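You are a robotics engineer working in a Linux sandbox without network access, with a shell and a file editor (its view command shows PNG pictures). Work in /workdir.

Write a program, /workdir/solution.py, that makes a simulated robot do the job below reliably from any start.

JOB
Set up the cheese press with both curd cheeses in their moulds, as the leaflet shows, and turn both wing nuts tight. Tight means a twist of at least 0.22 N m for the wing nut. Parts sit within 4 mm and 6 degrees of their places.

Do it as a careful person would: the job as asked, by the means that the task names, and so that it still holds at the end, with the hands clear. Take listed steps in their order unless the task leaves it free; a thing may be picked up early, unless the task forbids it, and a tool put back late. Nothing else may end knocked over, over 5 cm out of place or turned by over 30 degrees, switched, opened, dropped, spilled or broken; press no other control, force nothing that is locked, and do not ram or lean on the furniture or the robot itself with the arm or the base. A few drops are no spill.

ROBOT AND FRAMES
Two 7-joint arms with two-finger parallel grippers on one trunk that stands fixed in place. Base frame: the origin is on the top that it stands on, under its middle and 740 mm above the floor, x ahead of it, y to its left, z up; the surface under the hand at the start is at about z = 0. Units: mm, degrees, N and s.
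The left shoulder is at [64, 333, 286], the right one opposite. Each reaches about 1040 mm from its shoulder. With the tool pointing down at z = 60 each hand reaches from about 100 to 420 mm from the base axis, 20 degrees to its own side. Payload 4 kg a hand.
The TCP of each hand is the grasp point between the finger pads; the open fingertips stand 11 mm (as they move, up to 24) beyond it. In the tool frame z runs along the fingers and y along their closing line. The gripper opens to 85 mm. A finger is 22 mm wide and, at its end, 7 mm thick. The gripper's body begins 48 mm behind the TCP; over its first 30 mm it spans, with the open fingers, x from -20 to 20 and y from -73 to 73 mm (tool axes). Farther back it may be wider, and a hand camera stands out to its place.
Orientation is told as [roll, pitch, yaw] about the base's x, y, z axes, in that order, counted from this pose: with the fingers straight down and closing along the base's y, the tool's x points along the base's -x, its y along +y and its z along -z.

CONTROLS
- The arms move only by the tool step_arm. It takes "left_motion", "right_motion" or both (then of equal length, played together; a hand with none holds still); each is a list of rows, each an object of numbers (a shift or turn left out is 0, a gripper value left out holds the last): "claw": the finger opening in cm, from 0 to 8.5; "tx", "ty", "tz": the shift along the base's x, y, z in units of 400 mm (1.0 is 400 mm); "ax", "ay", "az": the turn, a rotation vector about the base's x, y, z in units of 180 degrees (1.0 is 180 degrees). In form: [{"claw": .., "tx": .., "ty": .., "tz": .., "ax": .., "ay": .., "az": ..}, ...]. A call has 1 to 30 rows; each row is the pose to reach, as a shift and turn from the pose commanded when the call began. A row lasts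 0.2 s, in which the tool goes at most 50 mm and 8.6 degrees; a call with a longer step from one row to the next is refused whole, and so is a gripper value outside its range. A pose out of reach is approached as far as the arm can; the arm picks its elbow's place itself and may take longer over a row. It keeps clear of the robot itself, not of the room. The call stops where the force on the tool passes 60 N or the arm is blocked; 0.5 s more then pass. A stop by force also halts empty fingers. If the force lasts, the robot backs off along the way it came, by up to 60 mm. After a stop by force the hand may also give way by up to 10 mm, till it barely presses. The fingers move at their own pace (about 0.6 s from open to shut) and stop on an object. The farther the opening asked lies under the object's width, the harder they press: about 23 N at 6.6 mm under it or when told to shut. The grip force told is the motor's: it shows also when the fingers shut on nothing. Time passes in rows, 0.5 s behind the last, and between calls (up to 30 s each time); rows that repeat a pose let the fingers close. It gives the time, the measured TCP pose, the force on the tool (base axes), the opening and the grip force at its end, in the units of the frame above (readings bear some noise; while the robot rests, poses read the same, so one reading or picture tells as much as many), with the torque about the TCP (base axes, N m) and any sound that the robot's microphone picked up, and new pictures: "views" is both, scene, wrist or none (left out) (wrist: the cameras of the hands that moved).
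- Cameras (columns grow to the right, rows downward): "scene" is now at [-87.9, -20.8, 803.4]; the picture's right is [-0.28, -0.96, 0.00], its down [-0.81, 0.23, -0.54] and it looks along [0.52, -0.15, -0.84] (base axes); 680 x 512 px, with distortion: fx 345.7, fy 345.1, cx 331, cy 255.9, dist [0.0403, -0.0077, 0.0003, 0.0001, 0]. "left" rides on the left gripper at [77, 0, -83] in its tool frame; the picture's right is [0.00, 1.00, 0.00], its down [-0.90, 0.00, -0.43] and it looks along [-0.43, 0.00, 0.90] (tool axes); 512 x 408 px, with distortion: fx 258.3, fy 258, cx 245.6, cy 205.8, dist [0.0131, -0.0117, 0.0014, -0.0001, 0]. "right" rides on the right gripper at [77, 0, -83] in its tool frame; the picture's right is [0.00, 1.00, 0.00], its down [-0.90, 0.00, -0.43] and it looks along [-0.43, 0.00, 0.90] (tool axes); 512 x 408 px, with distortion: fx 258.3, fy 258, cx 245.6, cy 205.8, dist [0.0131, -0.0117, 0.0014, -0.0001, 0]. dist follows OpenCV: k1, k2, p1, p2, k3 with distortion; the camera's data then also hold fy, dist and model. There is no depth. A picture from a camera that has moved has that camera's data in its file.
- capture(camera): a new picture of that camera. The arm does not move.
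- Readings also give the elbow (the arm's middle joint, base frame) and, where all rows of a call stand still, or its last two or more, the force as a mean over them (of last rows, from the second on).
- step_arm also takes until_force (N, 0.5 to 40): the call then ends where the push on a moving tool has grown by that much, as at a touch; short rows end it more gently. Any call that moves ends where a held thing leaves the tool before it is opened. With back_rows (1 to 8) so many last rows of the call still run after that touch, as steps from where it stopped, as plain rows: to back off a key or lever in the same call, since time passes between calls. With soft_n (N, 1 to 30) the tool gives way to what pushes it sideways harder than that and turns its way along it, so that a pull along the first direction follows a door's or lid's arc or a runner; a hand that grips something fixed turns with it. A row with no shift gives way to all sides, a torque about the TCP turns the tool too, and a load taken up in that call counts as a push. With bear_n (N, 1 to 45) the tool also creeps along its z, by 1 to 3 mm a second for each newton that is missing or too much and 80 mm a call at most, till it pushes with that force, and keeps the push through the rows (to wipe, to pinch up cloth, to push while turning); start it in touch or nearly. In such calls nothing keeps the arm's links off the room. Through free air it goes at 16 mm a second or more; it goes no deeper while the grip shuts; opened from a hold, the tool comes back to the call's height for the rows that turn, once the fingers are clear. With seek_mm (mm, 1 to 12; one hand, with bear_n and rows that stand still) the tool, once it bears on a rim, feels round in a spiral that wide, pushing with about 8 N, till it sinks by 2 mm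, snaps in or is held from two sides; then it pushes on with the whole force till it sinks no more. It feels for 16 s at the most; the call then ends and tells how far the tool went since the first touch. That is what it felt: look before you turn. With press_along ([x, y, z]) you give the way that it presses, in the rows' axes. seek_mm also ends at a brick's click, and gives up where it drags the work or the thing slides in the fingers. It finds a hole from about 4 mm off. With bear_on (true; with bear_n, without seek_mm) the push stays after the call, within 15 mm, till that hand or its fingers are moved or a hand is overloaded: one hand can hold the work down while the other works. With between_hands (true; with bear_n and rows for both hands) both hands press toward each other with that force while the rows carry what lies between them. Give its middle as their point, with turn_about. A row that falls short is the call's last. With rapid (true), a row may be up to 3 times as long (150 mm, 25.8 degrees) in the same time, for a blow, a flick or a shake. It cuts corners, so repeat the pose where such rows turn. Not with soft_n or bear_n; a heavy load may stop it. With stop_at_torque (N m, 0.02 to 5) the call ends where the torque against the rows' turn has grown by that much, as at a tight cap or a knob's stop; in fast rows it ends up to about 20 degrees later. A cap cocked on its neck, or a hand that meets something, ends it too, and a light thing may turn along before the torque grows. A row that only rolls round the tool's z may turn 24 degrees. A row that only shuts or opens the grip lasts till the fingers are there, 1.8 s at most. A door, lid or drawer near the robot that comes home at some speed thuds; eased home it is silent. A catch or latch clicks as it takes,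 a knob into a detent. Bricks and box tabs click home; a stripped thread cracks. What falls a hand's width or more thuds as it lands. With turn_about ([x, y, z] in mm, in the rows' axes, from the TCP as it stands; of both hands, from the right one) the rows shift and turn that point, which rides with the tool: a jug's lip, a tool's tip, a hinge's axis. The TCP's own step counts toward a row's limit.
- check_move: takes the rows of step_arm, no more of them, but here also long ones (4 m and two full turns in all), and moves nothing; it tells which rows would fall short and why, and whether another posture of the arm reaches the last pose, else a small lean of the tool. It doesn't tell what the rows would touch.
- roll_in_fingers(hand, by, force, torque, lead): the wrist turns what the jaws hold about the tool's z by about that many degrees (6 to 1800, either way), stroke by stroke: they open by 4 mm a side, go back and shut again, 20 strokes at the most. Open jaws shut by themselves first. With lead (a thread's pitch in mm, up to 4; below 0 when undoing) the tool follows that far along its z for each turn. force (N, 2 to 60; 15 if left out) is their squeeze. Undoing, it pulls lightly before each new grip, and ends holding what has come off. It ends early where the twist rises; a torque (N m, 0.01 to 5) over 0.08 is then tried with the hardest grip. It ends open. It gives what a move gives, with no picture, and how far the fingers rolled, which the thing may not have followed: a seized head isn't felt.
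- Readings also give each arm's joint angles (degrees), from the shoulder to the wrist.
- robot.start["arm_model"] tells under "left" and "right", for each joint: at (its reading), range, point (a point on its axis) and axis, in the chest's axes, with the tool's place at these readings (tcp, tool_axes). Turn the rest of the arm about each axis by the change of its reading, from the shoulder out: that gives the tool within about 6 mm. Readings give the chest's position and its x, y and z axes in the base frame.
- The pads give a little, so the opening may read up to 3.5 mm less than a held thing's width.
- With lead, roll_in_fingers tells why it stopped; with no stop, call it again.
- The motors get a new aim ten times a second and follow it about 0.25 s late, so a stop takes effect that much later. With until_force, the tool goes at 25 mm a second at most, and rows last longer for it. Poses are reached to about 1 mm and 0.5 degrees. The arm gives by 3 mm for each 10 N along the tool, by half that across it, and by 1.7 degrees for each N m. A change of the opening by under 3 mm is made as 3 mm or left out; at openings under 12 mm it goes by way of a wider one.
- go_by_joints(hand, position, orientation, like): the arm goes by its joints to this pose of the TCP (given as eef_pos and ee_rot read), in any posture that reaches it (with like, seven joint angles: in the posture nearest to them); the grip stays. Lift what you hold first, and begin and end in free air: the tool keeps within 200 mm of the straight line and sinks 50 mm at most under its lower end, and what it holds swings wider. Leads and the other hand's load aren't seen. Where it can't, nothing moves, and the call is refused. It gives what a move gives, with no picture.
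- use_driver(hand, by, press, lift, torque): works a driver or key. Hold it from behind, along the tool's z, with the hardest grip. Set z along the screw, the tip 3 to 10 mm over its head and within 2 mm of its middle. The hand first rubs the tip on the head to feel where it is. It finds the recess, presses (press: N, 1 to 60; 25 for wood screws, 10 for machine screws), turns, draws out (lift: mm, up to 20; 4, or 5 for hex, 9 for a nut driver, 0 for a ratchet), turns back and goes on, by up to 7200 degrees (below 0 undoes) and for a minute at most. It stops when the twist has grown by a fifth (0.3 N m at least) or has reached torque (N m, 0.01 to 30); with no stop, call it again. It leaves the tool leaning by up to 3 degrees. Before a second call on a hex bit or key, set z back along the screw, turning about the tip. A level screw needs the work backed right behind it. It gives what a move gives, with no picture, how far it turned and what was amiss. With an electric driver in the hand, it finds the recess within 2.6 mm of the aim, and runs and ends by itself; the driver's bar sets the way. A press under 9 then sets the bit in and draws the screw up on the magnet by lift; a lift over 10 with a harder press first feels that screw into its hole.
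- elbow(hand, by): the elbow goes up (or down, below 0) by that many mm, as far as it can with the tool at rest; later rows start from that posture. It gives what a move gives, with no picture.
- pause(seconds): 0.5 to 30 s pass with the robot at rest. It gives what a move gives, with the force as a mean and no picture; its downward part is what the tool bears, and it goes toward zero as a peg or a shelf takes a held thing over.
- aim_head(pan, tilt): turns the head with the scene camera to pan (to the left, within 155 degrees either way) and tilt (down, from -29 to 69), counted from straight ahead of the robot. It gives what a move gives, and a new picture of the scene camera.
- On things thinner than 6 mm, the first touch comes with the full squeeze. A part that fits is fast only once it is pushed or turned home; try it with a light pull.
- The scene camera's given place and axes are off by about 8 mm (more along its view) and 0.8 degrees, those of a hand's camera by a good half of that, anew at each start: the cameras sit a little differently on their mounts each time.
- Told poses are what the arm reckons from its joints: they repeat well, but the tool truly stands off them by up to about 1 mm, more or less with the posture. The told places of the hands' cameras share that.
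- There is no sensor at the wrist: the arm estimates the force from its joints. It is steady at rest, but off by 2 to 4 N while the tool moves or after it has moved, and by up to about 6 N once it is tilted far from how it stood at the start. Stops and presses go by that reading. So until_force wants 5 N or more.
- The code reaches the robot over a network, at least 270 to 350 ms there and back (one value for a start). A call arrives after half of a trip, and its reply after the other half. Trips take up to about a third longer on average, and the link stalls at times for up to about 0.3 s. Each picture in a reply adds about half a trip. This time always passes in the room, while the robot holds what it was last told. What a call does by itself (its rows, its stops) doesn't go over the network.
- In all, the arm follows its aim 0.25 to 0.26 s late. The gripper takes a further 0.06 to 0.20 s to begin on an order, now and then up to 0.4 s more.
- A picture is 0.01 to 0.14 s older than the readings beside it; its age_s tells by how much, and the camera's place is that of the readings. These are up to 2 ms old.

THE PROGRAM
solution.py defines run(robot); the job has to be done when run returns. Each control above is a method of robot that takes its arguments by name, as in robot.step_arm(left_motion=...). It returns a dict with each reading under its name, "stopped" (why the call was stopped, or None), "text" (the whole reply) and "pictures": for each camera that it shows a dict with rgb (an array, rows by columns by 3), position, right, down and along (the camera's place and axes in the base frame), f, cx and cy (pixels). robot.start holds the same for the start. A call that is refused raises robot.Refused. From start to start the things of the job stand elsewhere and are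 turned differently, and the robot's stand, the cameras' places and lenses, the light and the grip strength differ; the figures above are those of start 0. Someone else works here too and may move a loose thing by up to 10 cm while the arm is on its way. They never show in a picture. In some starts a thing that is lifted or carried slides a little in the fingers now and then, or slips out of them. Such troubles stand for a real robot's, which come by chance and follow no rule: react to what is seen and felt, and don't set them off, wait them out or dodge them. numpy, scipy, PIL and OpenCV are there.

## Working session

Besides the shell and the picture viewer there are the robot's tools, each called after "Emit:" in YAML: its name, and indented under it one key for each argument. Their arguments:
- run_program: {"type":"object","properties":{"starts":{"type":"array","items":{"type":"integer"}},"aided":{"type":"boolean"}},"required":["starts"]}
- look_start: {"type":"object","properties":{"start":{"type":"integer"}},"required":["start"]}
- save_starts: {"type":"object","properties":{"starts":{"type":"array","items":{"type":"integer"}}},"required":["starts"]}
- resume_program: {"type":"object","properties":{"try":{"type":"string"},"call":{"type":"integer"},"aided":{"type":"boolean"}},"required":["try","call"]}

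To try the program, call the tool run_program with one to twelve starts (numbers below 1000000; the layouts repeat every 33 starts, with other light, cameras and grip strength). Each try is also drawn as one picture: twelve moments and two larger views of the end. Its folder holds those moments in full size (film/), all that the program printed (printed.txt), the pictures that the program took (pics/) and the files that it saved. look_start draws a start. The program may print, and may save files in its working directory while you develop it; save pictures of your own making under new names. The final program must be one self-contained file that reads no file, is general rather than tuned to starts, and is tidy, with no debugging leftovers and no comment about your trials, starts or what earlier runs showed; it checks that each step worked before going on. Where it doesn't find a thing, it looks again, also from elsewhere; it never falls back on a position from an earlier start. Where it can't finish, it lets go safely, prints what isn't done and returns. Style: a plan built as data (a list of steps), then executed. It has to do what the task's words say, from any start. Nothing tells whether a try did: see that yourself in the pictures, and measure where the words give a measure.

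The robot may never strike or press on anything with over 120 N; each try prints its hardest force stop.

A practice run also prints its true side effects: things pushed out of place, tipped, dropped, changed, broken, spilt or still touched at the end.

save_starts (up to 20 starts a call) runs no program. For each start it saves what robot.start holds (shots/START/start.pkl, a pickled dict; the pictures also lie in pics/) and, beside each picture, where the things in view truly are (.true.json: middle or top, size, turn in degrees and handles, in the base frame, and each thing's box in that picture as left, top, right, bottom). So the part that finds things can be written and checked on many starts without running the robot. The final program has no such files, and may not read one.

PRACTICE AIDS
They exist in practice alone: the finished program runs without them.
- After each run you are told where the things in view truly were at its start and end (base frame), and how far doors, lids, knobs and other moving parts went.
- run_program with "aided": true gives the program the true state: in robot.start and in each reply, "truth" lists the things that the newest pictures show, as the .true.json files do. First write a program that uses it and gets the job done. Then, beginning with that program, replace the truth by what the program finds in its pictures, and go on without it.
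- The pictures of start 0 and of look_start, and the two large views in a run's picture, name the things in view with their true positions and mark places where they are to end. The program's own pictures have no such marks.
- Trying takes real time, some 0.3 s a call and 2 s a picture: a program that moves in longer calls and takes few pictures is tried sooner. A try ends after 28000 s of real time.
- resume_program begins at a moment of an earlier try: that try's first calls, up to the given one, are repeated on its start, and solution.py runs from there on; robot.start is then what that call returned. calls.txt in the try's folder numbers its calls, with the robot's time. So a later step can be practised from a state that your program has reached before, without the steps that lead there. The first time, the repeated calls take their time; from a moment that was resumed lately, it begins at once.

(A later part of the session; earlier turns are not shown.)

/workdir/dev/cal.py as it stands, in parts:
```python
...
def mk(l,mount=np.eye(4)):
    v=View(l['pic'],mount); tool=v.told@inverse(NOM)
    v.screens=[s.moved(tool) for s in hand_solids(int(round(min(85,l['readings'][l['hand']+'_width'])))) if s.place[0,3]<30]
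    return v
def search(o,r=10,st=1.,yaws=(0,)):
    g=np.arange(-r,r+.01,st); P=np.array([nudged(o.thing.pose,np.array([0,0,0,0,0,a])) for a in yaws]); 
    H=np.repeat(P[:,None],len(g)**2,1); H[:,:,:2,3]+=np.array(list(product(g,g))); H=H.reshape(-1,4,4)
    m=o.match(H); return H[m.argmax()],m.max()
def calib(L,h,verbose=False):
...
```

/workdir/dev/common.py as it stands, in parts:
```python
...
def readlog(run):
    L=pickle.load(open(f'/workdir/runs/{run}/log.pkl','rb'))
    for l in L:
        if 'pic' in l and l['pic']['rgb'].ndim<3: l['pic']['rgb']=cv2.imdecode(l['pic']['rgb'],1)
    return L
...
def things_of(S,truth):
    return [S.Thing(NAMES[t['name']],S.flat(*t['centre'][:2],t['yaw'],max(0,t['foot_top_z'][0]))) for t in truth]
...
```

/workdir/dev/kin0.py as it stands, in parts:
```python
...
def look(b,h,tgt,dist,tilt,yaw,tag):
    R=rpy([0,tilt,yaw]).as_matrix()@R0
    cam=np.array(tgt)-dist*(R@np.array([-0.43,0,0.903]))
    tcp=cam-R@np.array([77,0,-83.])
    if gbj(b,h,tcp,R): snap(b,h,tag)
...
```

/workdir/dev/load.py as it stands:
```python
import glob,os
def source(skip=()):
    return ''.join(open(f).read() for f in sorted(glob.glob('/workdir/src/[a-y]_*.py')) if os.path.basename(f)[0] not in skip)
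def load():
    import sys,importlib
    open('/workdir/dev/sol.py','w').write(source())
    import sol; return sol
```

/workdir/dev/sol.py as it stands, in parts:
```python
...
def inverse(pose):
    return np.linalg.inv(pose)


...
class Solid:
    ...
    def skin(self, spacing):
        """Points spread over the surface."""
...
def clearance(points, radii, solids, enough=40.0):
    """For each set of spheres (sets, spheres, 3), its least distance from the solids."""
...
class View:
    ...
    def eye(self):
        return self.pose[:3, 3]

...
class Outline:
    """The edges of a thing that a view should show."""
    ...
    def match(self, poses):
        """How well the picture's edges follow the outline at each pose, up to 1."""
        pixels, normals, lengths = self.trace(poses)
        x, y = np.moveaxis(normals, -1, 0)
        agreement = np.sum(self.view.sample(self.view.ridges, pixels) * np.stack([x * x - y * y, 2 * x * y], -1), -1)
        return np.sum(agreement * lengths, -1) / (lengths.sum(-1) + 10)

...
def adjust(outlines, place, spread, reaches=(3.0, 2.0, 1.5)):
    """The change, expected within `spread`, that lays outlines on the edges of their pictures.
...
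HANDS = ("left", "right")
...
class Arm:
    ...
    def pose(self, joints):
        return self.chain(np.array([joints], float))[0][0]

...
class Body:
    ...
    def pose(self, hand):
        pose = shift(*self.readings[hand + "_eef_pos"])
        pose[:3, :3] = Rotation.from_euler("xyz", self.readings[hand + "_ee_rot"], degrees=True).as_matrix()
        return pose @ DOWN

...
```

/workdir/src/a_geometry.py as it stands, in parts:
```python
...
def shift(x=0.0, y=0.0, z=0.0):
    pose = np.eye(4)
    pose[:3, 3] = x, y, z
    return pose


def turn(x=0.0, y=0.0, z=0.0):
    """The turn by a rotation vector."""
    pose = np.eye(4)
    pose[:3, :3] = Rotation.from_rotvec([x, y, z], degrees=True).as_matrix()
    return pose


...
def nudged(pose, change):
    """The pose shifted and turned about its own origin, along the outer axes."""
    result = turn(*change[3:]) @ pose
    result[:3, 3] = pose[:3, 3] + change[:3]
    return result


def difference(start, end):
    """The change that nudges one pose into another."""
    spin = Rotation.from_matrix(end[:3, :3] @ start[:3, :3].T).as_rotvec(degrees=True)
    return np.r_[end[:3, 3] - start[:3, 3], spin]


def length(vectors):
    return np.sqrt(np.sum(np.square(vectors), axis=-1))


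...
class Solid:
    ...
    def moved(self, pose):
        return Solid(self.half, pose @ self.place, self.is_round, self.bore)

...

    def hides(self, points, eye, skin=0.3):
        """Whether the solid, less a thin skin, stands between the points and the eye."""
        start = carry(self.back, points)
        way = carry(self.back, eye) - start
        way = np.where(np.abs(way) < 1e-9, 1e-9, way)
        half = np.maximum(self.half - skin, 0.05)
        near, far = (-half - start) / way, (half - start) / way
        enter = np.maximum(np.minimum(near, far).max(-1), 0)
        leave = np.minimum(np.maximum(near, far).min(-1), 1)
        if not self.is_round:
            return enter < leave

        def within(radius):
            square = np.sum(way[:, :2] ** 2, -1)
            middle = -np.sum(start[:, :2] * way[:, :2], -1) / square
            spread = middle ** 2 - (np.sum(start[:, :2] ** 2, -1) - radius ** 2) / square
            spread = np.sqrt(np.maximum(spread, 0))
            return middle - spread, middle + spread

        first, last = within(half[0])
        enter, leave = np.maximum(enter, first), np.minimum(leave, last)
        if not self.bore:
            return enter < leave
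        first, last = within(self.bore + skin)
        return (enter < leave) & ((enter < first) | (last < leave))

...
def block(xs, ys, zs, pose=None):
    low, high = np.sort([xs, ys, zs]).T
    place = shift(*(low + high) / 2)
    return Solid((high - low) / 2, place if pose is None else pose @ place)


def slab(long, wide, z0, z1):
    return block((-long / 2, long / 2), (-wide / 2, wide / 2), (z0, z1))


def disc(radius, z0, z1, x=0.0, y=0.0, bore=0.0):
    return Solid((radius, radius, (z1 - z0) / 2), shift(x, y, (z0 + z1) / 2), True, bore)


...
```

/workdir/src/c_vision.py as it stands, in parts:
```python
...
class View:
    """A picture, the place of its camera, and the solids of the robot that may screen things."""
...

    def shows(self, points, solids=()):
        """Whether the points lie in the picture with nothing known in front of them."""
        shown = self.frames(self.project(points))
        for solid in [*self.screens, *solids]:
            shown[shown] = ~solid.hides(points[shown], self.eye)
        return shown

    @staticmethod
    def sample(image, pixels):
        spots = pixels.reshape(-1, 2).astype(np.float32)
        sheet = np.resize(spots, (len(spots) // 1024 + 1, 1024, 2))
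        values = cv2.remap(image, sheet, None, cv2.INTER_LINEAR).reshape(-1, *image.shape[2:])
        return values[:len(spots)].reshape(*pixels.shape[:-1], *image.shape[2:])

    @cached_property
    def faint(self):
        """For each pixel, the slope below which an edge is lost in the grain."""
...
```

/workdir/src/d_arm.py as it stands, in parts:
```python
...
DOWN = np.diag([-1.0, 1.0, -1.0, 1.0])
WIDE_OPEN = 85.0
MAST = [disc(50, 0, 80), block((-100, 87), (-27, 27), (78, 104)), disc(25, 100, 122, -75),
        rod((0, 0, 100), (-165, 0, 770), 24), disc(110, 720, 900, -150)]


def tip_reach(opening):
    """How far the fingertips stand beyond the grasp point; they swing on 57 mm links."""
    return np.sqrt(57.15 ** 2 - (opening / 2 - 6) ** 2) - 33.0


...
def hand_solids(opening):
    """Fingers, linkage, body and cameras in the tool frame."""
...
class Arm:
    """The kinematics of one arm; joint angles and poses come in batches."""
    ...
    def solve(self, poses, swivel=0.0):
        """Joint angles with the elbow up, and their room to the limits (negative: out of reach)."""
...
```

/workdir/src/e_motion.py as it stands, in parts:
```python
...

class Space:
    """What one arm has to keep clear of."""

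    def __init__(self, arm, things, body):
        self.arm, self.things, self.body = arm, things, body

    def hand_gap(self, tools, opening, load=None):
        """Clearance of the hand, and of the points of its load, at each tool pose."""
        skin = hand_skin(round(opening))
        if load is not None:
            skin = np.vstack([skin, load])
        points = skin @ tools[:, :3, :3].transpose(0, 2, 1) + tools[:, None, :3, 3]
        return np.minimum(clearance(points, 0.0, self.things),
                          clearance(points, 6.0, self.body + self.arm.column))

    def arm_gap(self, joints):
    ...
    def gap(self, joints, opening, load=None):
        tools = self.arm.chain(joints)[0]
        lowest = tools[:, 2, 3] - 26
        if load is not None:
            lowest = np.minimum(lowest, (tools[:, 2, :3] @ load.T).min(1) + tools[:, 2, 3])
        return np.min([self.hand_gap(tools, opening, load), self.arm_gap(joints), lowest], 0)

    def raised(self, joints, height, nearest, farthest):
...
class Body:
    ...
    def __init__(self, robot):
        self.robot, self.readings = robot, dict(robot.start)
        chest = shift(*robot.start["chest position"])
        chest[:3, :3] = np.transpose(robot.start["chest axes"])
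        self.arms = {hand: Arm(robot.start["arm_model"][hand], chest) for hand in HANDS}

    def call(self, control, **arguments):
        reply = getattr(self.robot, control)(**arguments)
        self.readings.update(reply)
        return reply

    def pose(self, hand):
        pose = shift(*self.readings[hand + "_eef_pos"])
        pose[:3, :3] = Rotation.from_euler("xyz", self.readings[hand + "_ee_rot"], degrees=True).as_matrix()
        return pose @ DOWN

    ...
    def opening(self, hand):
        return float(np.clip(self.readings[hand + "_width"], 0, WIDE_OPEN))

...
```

```bash
cd /workdir
cat > src/b_parts.py <<'E'


# ------------------------------------------------------------------ the parts

SLAB_TOP, POST_TOP, POST_SPAN, RING_SPAN = 22.0, 161.0, 102.0, 40.0
SIDES = (-1, 1)
PINS = [(a * x, b * y) for x, y in ((87.6, 25), (55, 49.6)) for a in SIDES for b in SIDES]
LEAFLET_FACE = shift(0, -85, 0) @ turn(x=58)

SOLIDS = {
    "base": [slab(270, 140, 0, SLAB_TOP)]
    + [disc(4, SLAB_TOP, POST_TOP, s * POST_SPAN) for s in SIDES]
    + [disc(3.6, SLAB_TOP, 32, x, y) for x, y in PINS],
    "tray": [slab(164, 88, 0, 3)]
    + [block((-78, 78), (s * 41.3, s * 44), (0, 18)) for s in SIDES]
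    + [block((s * 79.3, s * 82), (-40, 40), (0, 18)) for s in SIDES]
    + [disc(34, 3, 8.6, s * RING_SPAN, bore=31.3) for s in SIDES],
    "mould": [disc(30, 0, 48, bore=27.8)],
    "cheese": [disc(25.2, 1, 31.5), disc(23.2, 0, 34)],
    "follower": [disc(25.8, 0, 10.8), disc(14, 10, 28)],
    "wooden bar": [slab(244, 34, 0, 16)],
    "spring": [disc(10, 0, 24, bore=7.5)],
    "red bar": [slab(244, 28, 0, 12)],
    "wing nut": [disc(8.7, 0, 11, bore=4)]
    + [block((s * x0, s * x1), (-2.3, 2.3), zs) for s in SIDES for x0, x1, zs in ((8, 16, (4, 13)), (16, 22, (8, 17)))],
    "board": [slab(170, 80, 0, 10)],
    "leaflet": [block((-210, 210), (0, 312), (-8, 0), LEAFLET_FACE), block((-210, 210), (-60, 100), (0, 30))],
}


def strokes(*corners, spacing=3.0):
    """A line through the corners, cut into short pieces."""
    pieces = []
    for start, end in zip(corners, corners[1:]):
        points = np.linspace(start, end, int(np.ceil(length(np.subtract(end, start)) / spacing)) + 1)
        pieces.append(np.stack([points[:-1], points[1:]], 1))
    return np.vstack(pieces)


def ring(radius, z, x=0.0, y=0.0):
    count = max(14, int(2.1 * radius))
    angles = np.linspace(0, 2 * np.pi, count + 1)
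    points = np.c_[np.cos(angles), np.sin(angles), 0 * angles] * radius / np.cos(np.pi / count) + (x, y, z)
    return np.stack([points[:-1], points[1:]], 1)


def border(long, wide, z, corner=2.0):
    """The four sides of a level rectangle, without its corners."""
    x, y = long / 2, wide / 2
    return np.vstack([strokes((corner - x, s * y, z), (x - corner, s * y, z), spacing=4) for s in SIDES]
                     + [strokes((s * x, corner - y, z), (s * x, y - corner, z)) for s in SIDES])


WING = np.array([(9, 0, 11.4), (18.2, 0, 17.4), (22.8, 0, 14.9)])
EDGES = {
    "base": [border(269.2, 139, 22.2), border(270, 140, 0)] + [ring(3.05, 160.6, s * POST_SPAN) for s in SIDES],
    "tray": [border(163.2, 87.2, 17.7, 8), border(158.6, 82.6, 17.7, 8), border(164, 87, 0, 8)]
    + [ring(radius, 8.6, s * RING_SPAN) for s in SIDES for radius in (34, 31.3)],
    "mould": [ring(30, 48), ring(27.8, 48), ring(29.7, 0), ring(27.9, 0)],
    "cheese": [ring(23.15, 33.8), ring(24.7, 0)],
    "follower": [ring(25.4, 0), ring(25.75, 10.7), ring(13.85, 28.2)],
    "wooden bar": [border(244, 34, 15.7), border(244, 34, 0)] + [ring(4.85, 15.7, s * POST_SPAN) for s in SIDES],
    "spring": [ring(9.75, 24), ring(7.6, 24)],
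    "red bar": [border(244, 28, 11.6), border(244, 28.4, 0)] + [ring(4.85, 11.6, s * POST_SPAN) for s in SIDES],
    "wing nut": [ring(8.6, 10.8), ring(3.95, 10.8), ring(8.6, 0)]
    + [strokes(*WING * (s, 1, 1) + (0, 2.25 * t, 0)) for s in SIDES for t in SIDES],
    "board": [border(170, 80, 10), border(170, 80, 0)],
}
FLANKS = {
    "base": [(3.9, 24, 158, s * POST_SPAN, 0) for s in SIDES] + [(3.6, 23, 28, x, y) for x, y in PINS],
    "mould": [(30.1, 0, 48, 0, 0)],
    "cheese": [(25.5, 3, 31, 0, 0)],
    "follower": [(25.8, 0, 10, 0, 0), (13.9, 11, 27, 0, 0)],
    "spring": [(9.8, 0, 23, 0, 0)],
    "wing nut": [(8.6, 0, 10, 0, 0)],
}


def edges_of(kind, eye):
    """The sharp edges of a part, and the flanks of its cylinders as seen from the eye."""
    edges = list(EDGES[kind])
    for radius, z0, z1, x, y in FLANKS.get(kind, ()):
        distance = np.hypot(eye[0] - x, eye[1] - y)
        if distance > radius:
            for angle in np.arctan2(eye[1] - y, eye[0] - x) + np.arccos(radius / distance) * np.array(SIDES):
                foot = np.array([x + radius * np.cos(angle), y + radius * np.sin(angle), 0])
                edges.append(strokes(foot + (0, 0, z0), foot + (0, 0, z1)))
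    return np.vstack(edges)


ANY_TURN, HALF_TURNS = tuple(range(0, 360, 15)), (0, 180)
ROUND = ("mould", "cheese", "follower", "spring")


@dataclass(frozen=True)
class Grip:
    """How the fingers take a kind of part."""
    width: float                # of the part between the pads
    asked: float                # the opening asked for; the smaller, the harder the squeeze
    tips: float                 # height of the fingertips over the part's foot
    spots: tuple = ((0, 0),)    # where on the part they close


GRIPS = {
    "tray": Grip(2.7, 0, 6, ((0, 42.6), (0, -42.6))),
    "mould": Grip(60, 55.5, 33),
    "cheese": Grip(51, 48.2, 21),
    "follower": Grip(28, 22, 16),
    "wooden bar": Grip(34, 20, 3, ((-15, 0),)),
    "spring": Grip(20, 14.5, 10),
    "red bar": Grip(28, 14, 2.5, ((-15, 0),)),
    "wing nut": Grip(17.4, 0, 2.5),
}


@dataclass(eq=False)
class Thing:
    kind: str
    pose: np.ndarray

    @property
    def solids(self):
        return [solid.moved(self.pose) for solid in SOLIDS[self.kind]]
E
python3 - <<'E'
p='/workdir/src/a_geometry.py'; s=open(p).read()
s=s.replace("def hides(self, points, eye, skin=0.3):","def hides(self, points, eye, skin=0.7):")
open(p,'w').write(s)
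E
cd dev; python3 cal.py | grep -v '^0\.' ; cat > ev.py <<'E'
# accuracy and match of per-part fits on the recorded close-ups
from cal import *
import collections
R=collections.defaultdict(list)
for run in ('006_start12','006_start21','006_start27'):
    L=readlog(run)
    for h in HANDS:
        M,b,O=calib(L,h); seen=collections.defaultdict(list)
        for l in L:
            if l['hand']!=h: continue
            v=mk(l,M); T=things_of(S,l['truth'])
            for t,tt in zip(T,l['truth']):
                if t.kind=='leaflet' or tt['tilt']>0 or length(t.pose[:3,3]-v.eye)>(450 if t.kind=='base' else 260): continue
                o=Outline(v,t,[x for x in T if x is not t])
                if len(o.points)<25: continue
                p,m=search(o,10,1.); c=adjust([o],lambda c:[(v.pose,nudged(p,c))],[3,3,.01,.01,.01,.01 if t.kind in ROUND else 3]); p=nudged(p,c)
                d=difference(t.pose,p); seen[t.kind,tuple(tt['centre'])].append(d); R[t.kind].append((*d[[0,1,5]],o.match(p)))
                if length(d[:2])>2.5: print('off',run,h,t.kind,l['tag'],d.round(1),round(m,2),len(o.points))
        for k,d in seen.items():
            if len(d)>2: R[k[0]+' sd'].append((*np.std(d,0)[[0,1,5]],0))
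for k in sorted(R): a=np.array(R[k]); print(k,len(a),np.median(np.abs(a[:,:3]),0).round(2),np.percentile(a[:,3],[0,10,50]).round(2))
E
python3 ev.py
```

```text
[ 0.46 -0.67  0.77 -0.08 -0.36 -0.12  1.02 -0.09 -0.13] [0.84, 0.82, 0.84, 0.82, 0.66]
1.2017171382904053
[ 2.03 -0.74 11.53 -0.2   0.3   0.24  1.59 -0.94 -0.27] [0.81, 0.8, 0.68, 0.83, 0.74]
[ 0.59 -1.49 11.43 -0.31 -0.22  0.08 -0.85  0.44 -0.67] [0.76, 0.73, 0.77, 0.75, 0.63]
1.0428245067596436
[ 0.02  4.09 -6.25  0.17  0.19 -0.32  0.6   1.06 -0.19] [0.83, 0.8, 0.72, 0.86, 0.73]
1.037623405456543
[ 0.3  -0.11  6.99  0.24 -0.18 -0.25  0.18 -0.3  -0.11] [0.82, 0.78, 0.78, 0.81, 0.65]
1.1226792335510254
[ 0.72  0.22 -9.65 -0.06  0.47 -0.39 -0.58 -0.05  0.22] [0.79, 0.71, 0.75, 0.84, 0.68]
1.0813994407653809
off 006_start12 right board wooden bar [ 2.1 -2.   0.  -0.   0.   0. ] 0.64 172
off 006_start12 right board wooden bar [ 3.6  0.6 -0.   0.   0.   0.2] 0.49 100
off 006_start12 right board wooden bar [ 2.6 -0.   0.   0.   0.   0. ] 0.69 135
off 006_start21 left follower mould [-2.8 -0.5 -0.   0.  -0.   0. ] 0.54 44
off 006_start21 left tray wing nut [-1.5  2.5  0.   0.  -0.  -1.3] 0.71 86
off 006_start21 right board cheese [ 2.3 -1.6  0.  -0.   0.   0.3] 0.68 152
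off 006_start21 right wooden bar cheese [ 1.3  4.9  0.  -0.  -0.   0.2] 0.76 101
off 006_start21 right red bar cheese [-0.1 -3.  -0.  -0.  -0.   0.2] 0.59 61
off 006_start21 right spring cheese [ 4.3  1.7 -0.   0.  -0.  -0. ] 0.33 51
off 006_start21 right board cheese [ 2.9 -2.   0.  -0.   0.   0.2] 0.66 143
off 006_start21 right spring cheese [ 1.2  8.9 -0.   0.  -0.  -0. ] 0.34 51
off 006_start21 right board cheese [1.7 3.3 0.  0.  0.  0.5] 0.46 106
off 006_start21 right spring spring [-1.7 -7.4 -0.   0.  -0.  -0. ] 0.35 51
off 006_start21 right spring spring [ 0.2 -4.7  0.   0.   0.   0. ] 0.47 51
off 006_start27 left base tray [ 4.9 -0.3  0.  -0.  -0.  -0.4] 0.67 36
off 006_start27 left base mould [-4.9  2.6 -0.  -0.  -0.  -0.5] 0.61 40
off 006_start27 right red bar wooden bar [-1.1  4.  -0.   0.  -0.   0.1] 0.7 101
off 006_start27 right board wooden bar [ 3.6 -4.2  0.   0.  -0.   0.2] 0.5 75
off 006_start27 right base wooden bar [ 5.3 -3.7  0.  -0.  -0.   0.4] 0.61 25
off 006_start27 right red bar wooden bar [-1.7  1.9 -0.   0.  -0.   0.3] 0.72 144
off 006_start27 right base cheese [-3.4 -0.1 -0.   0.   0.   0. ] 0.65 135
off 006_start27 right base cheese [-4.1 -1.1 -0.  -0.  -0.   0.2] 0.59 59
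off 006_start27 right base cheese [-2.6  2.   0.   0.  -0.   0.5] 0.63 388
off 006_start27 right wooden bar cheese [ 0.5  2.9  0.   0.  -0.   0.6] 0.58 130
off 006_start27 right red bar cheese [ 1.3  4.4  0.   0.  -0.   0.2] 0.7 31
off 006_start27 right cheese cheese [-0.   2.5  0.   0.   0.  -0. ] 0.64 93
off 006_start27 right board cheese [ 1.8 -2.2 -0.  -0.  -0.   0. ] 0.53 102
off 006_start27 right spring spring [-2.7  1.1  0.   0.  -0.   0. ] 0.45 51
off 006_start27 right spring spring [-1.1 -2.4  0.  -0.  -0.   0. ] 0.3 51
base 46 [0.91 0.56 0.22] [0.52 0.62 0.73]
base sd 6 [0.51 0.36 0.08] [0. 0. 0.]
board 14 [1.88 1.14 0.15] [0.44 0.47 0.58]
board sd 3 [1.39 1.95 0.08] [0. 0. 0.]
cheese 18 [0.83 0.5  0.  ] [0.52 0.53 0.64]
cheese sd 4 [0.58 0.58 0.  ] [0. 0. 0.]
follower 22 [0.52 0.22 0.  ] [0.37 0.43 0.54]
follower sd 4 [0.23 0.24 0.  ] [0. 0. 0.]
mould 21 [0.39 0.44 0.  ] [0.28 0.45 0.65]
mould sd 3 [0.44 0.56 0.  ] [0. 0. 0.]
red bar 23 [0.73 0.98 0.12] [0.58 0.63 0.77]
red bar sd 3 [0.3  1.2  0.03] [0. 0. 0.]
spring 15 [0.91 1.11 0.  ] [0.28 0.32 0.47]
spring sd 3 [1.02 2.12 0.  ] [0. 0. 0.]
tray 17 [0.56 0.34 0.28] [0.64 0.65 0.73]
tray sd 3 [0.25 0.18 0.08] [0. 0. 0.]
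wing nut 25 [0.57 0.44 0.3 ] [0.44 0.48 0.62]
wing nut sd 5 [0.32 0.19 0.49] [0. 0. 0.]
wooden bar 18 [0.72 1.46 0.38] [0.51 0.57 0.73]
wooden bar sd 2 [0.36 0.65 0.12] [0. 0. 0.]
```

```bash
cd /workdir; python3 - <<'E'
p='/workdir/src/d_arm.py'; s=open(p).read()
s=s.replace('''WIDE_OPEN = 85.0
''','''WIDE_OPEN = 85.0
CAMERA = shift(77, 0, -83) @ turn(y=-25.49) @ turn(z=90)
''')
open(p,'w').write(s)
p='/workdir/src/e_motion.py'; s=open(p).read()
s=s.replace('''        points = skin @ tools[:, :3, :3].transpose(0, 2, 1) + tools[:, None, :3, 3]
        return np.minimum(clearance(points, 0.0, self.things),
                          clearance(points, 6.0, self.body + self.arm.column))''','''        points = skin @ tools[:, :3, :3].transpose(0, 2, 1) + tools[:, None, :3, 3]
        radii = np.where(skin[:, 2] < -15, 4.0, 0.0)
        return np.minimum(clearance(points, radii, self.things),
                          clearance(points, radii + 3, self.body + self.arm.column))''')
s=s.replace('''        return np.min([self.hand_gap(tools, opening, load), self.arm_gap(joints), lowest], 0)
''','''        return np.min([self.hand_gap(tools, opening, load), self.arm_gap(joints), lowest - LOOSE_TOP], 0)

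    def lanes(self, tools, opening, near, least=1.5):
        """The usable ones of several straight ways (ways, poses, 4, 4), the best first."""
        count, stops = tools.shape[:2]
        found = []
        for swivel in (0, 25, -25, 50, -50):
            joints, room = self.arm.solve(tools.reshape(-1, 4, 4), swivel)
            joints, room = joints.reshape(count, stops, 7), room.reshape(count, stops).min(1)
            steady = np.abs(np.diff(joints, axis=1)).max((1, 2), initial=0) < 50
            for index in np.flatnonzero((room > 3) & steady):
                hand_gap, arm_gap = self.hand_gap(tools[index], opening).min(), self.arm_gap(joints[index]).min()
                if hand_gap > least and arm_gap > 4:
                    cost = (4 * np.exp(-hand_gap / 7) + 3 * np.exp(-arm_gap / 15) + 3 * np.exp(-room[index] / 10)
                            + abs(swivel) / 80 + np.abs(joints[index, 0] - near).max() / 300)
                    found.append(Lane(cost, index, joints[index, 0], tools[index]))
            if found and min(lane.cost for lane in found) < 1.5:
                break
        return sorted(found, key=lambda lane: lane.cost)
''')
s=s.replace('''class Space:''','''LOOSE_TOP = 45.0


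@dataclass
class Lane:
    """A way for the tool, with the posture at its first pose."""
    cost: float
    index: int
    joints: np.ndarray
    tools: np.ndarray


class Space:''')
s=s.replace('''        self.arms = {hand: Arm(robot.start["arm_model"][hand], chest) for hand in HANDS}
''','''        self.arms = {hand: Arm(robot.start["arm_model"][hand], chest) for hand in HANDS}
        self.mounts = {hand: np.eye(4) for hand in HANDS}
        self.offsets = {hand: np.zeros(3) for hand in HANDS}
''')
s=s.replace('''        pose = shift(*self.readings[hand + "_eef_pos"])
''','''        pose = shift(*self.readings[hand + "_eef_pos"] + self.offsets[hand])
''')
s=s.replace('''    @staticmethod
    def row(''','''    def look(self, hand):
        """A new view of the hand's camera, whose told place also steadies the tool's readings."""
        view = View(self.call("capture", camera=hand)["pictures"][hand], self.mounts[hand])
        view.tool = view.told @ inverse(CAMERA)
        self.offsets[hand] += view.tool[:3, 3] - self.pose(hand)[:3, 3]
        fingers = [solid for solid in hand_solids(round(self.opening(hand))) if solid.place[0, 3] < 30]
        view.screens = [solid.moved(view.tool) for solid in fingers] + self.solids(other(hand)) + MAST
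        return view

    @staticmethod
    def row(''')
open(p,'w').write(s)
p='/workdir/src/d_arm.py'; s=open(p).read()
s=s.replace('''def tip_reach(''','''def other(hand):
    return HANDS[hand == "left"]


def tip_reach(''')
open(p,'w').write(s)
p='/workdir/src/c_vision.py'; s=open(p).read()
s+='''

def spread_out(pose, reach, step, turns=(0,)):
    """Poses on a level grid round the given one."""
    steps = np.arange(-(reach // step), reach // step + 0.5) * step
    poses = np.array([nudged(pose, np.array([0, 0, 0, 0, 0, angle])) for angle in turns])
    poses = np.repeat(poses[:, None], len(steps) ** 2, 1)
    poses[..., :2, 3] += np.array(list(product(steps, steps)))
    return poses.reshape(-1, 4, 4)


def refine(view, things, others, spread, frame=None, reaches=(3.0, 2.0, 1.5)):
    """The common move that lays things on their edges; its spread is told in the axes of `frame`."""
    frame = things[0].pose if frame is None else frame
    outlines = [Outline(view, thing, [near for near in (*things, *others) if near is not thing]) for thing in things]

    def move(change):
        return frame @ nudged(np.eye(4), change) @ inverse(frame)

    def place(change):
        return [(view.pose, move(change) @ thing.pose) for thing in things]

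    return move(adjust(outlines, place, spread, reaches))
'''
open(p,'w').write(s)
E
cd dev; python3 -c "
from load import load; S=load(); from sol import *; print(CAMERA.round(4))"
```

```text
[[  0.      -0.9027  -0.4304  77.    ]
 [  1.       0.       0.       0.    ]
 [  0.      -0.4304   0.9027 -83.    ]
 [  0.       0.       0.       1.    ]]
```

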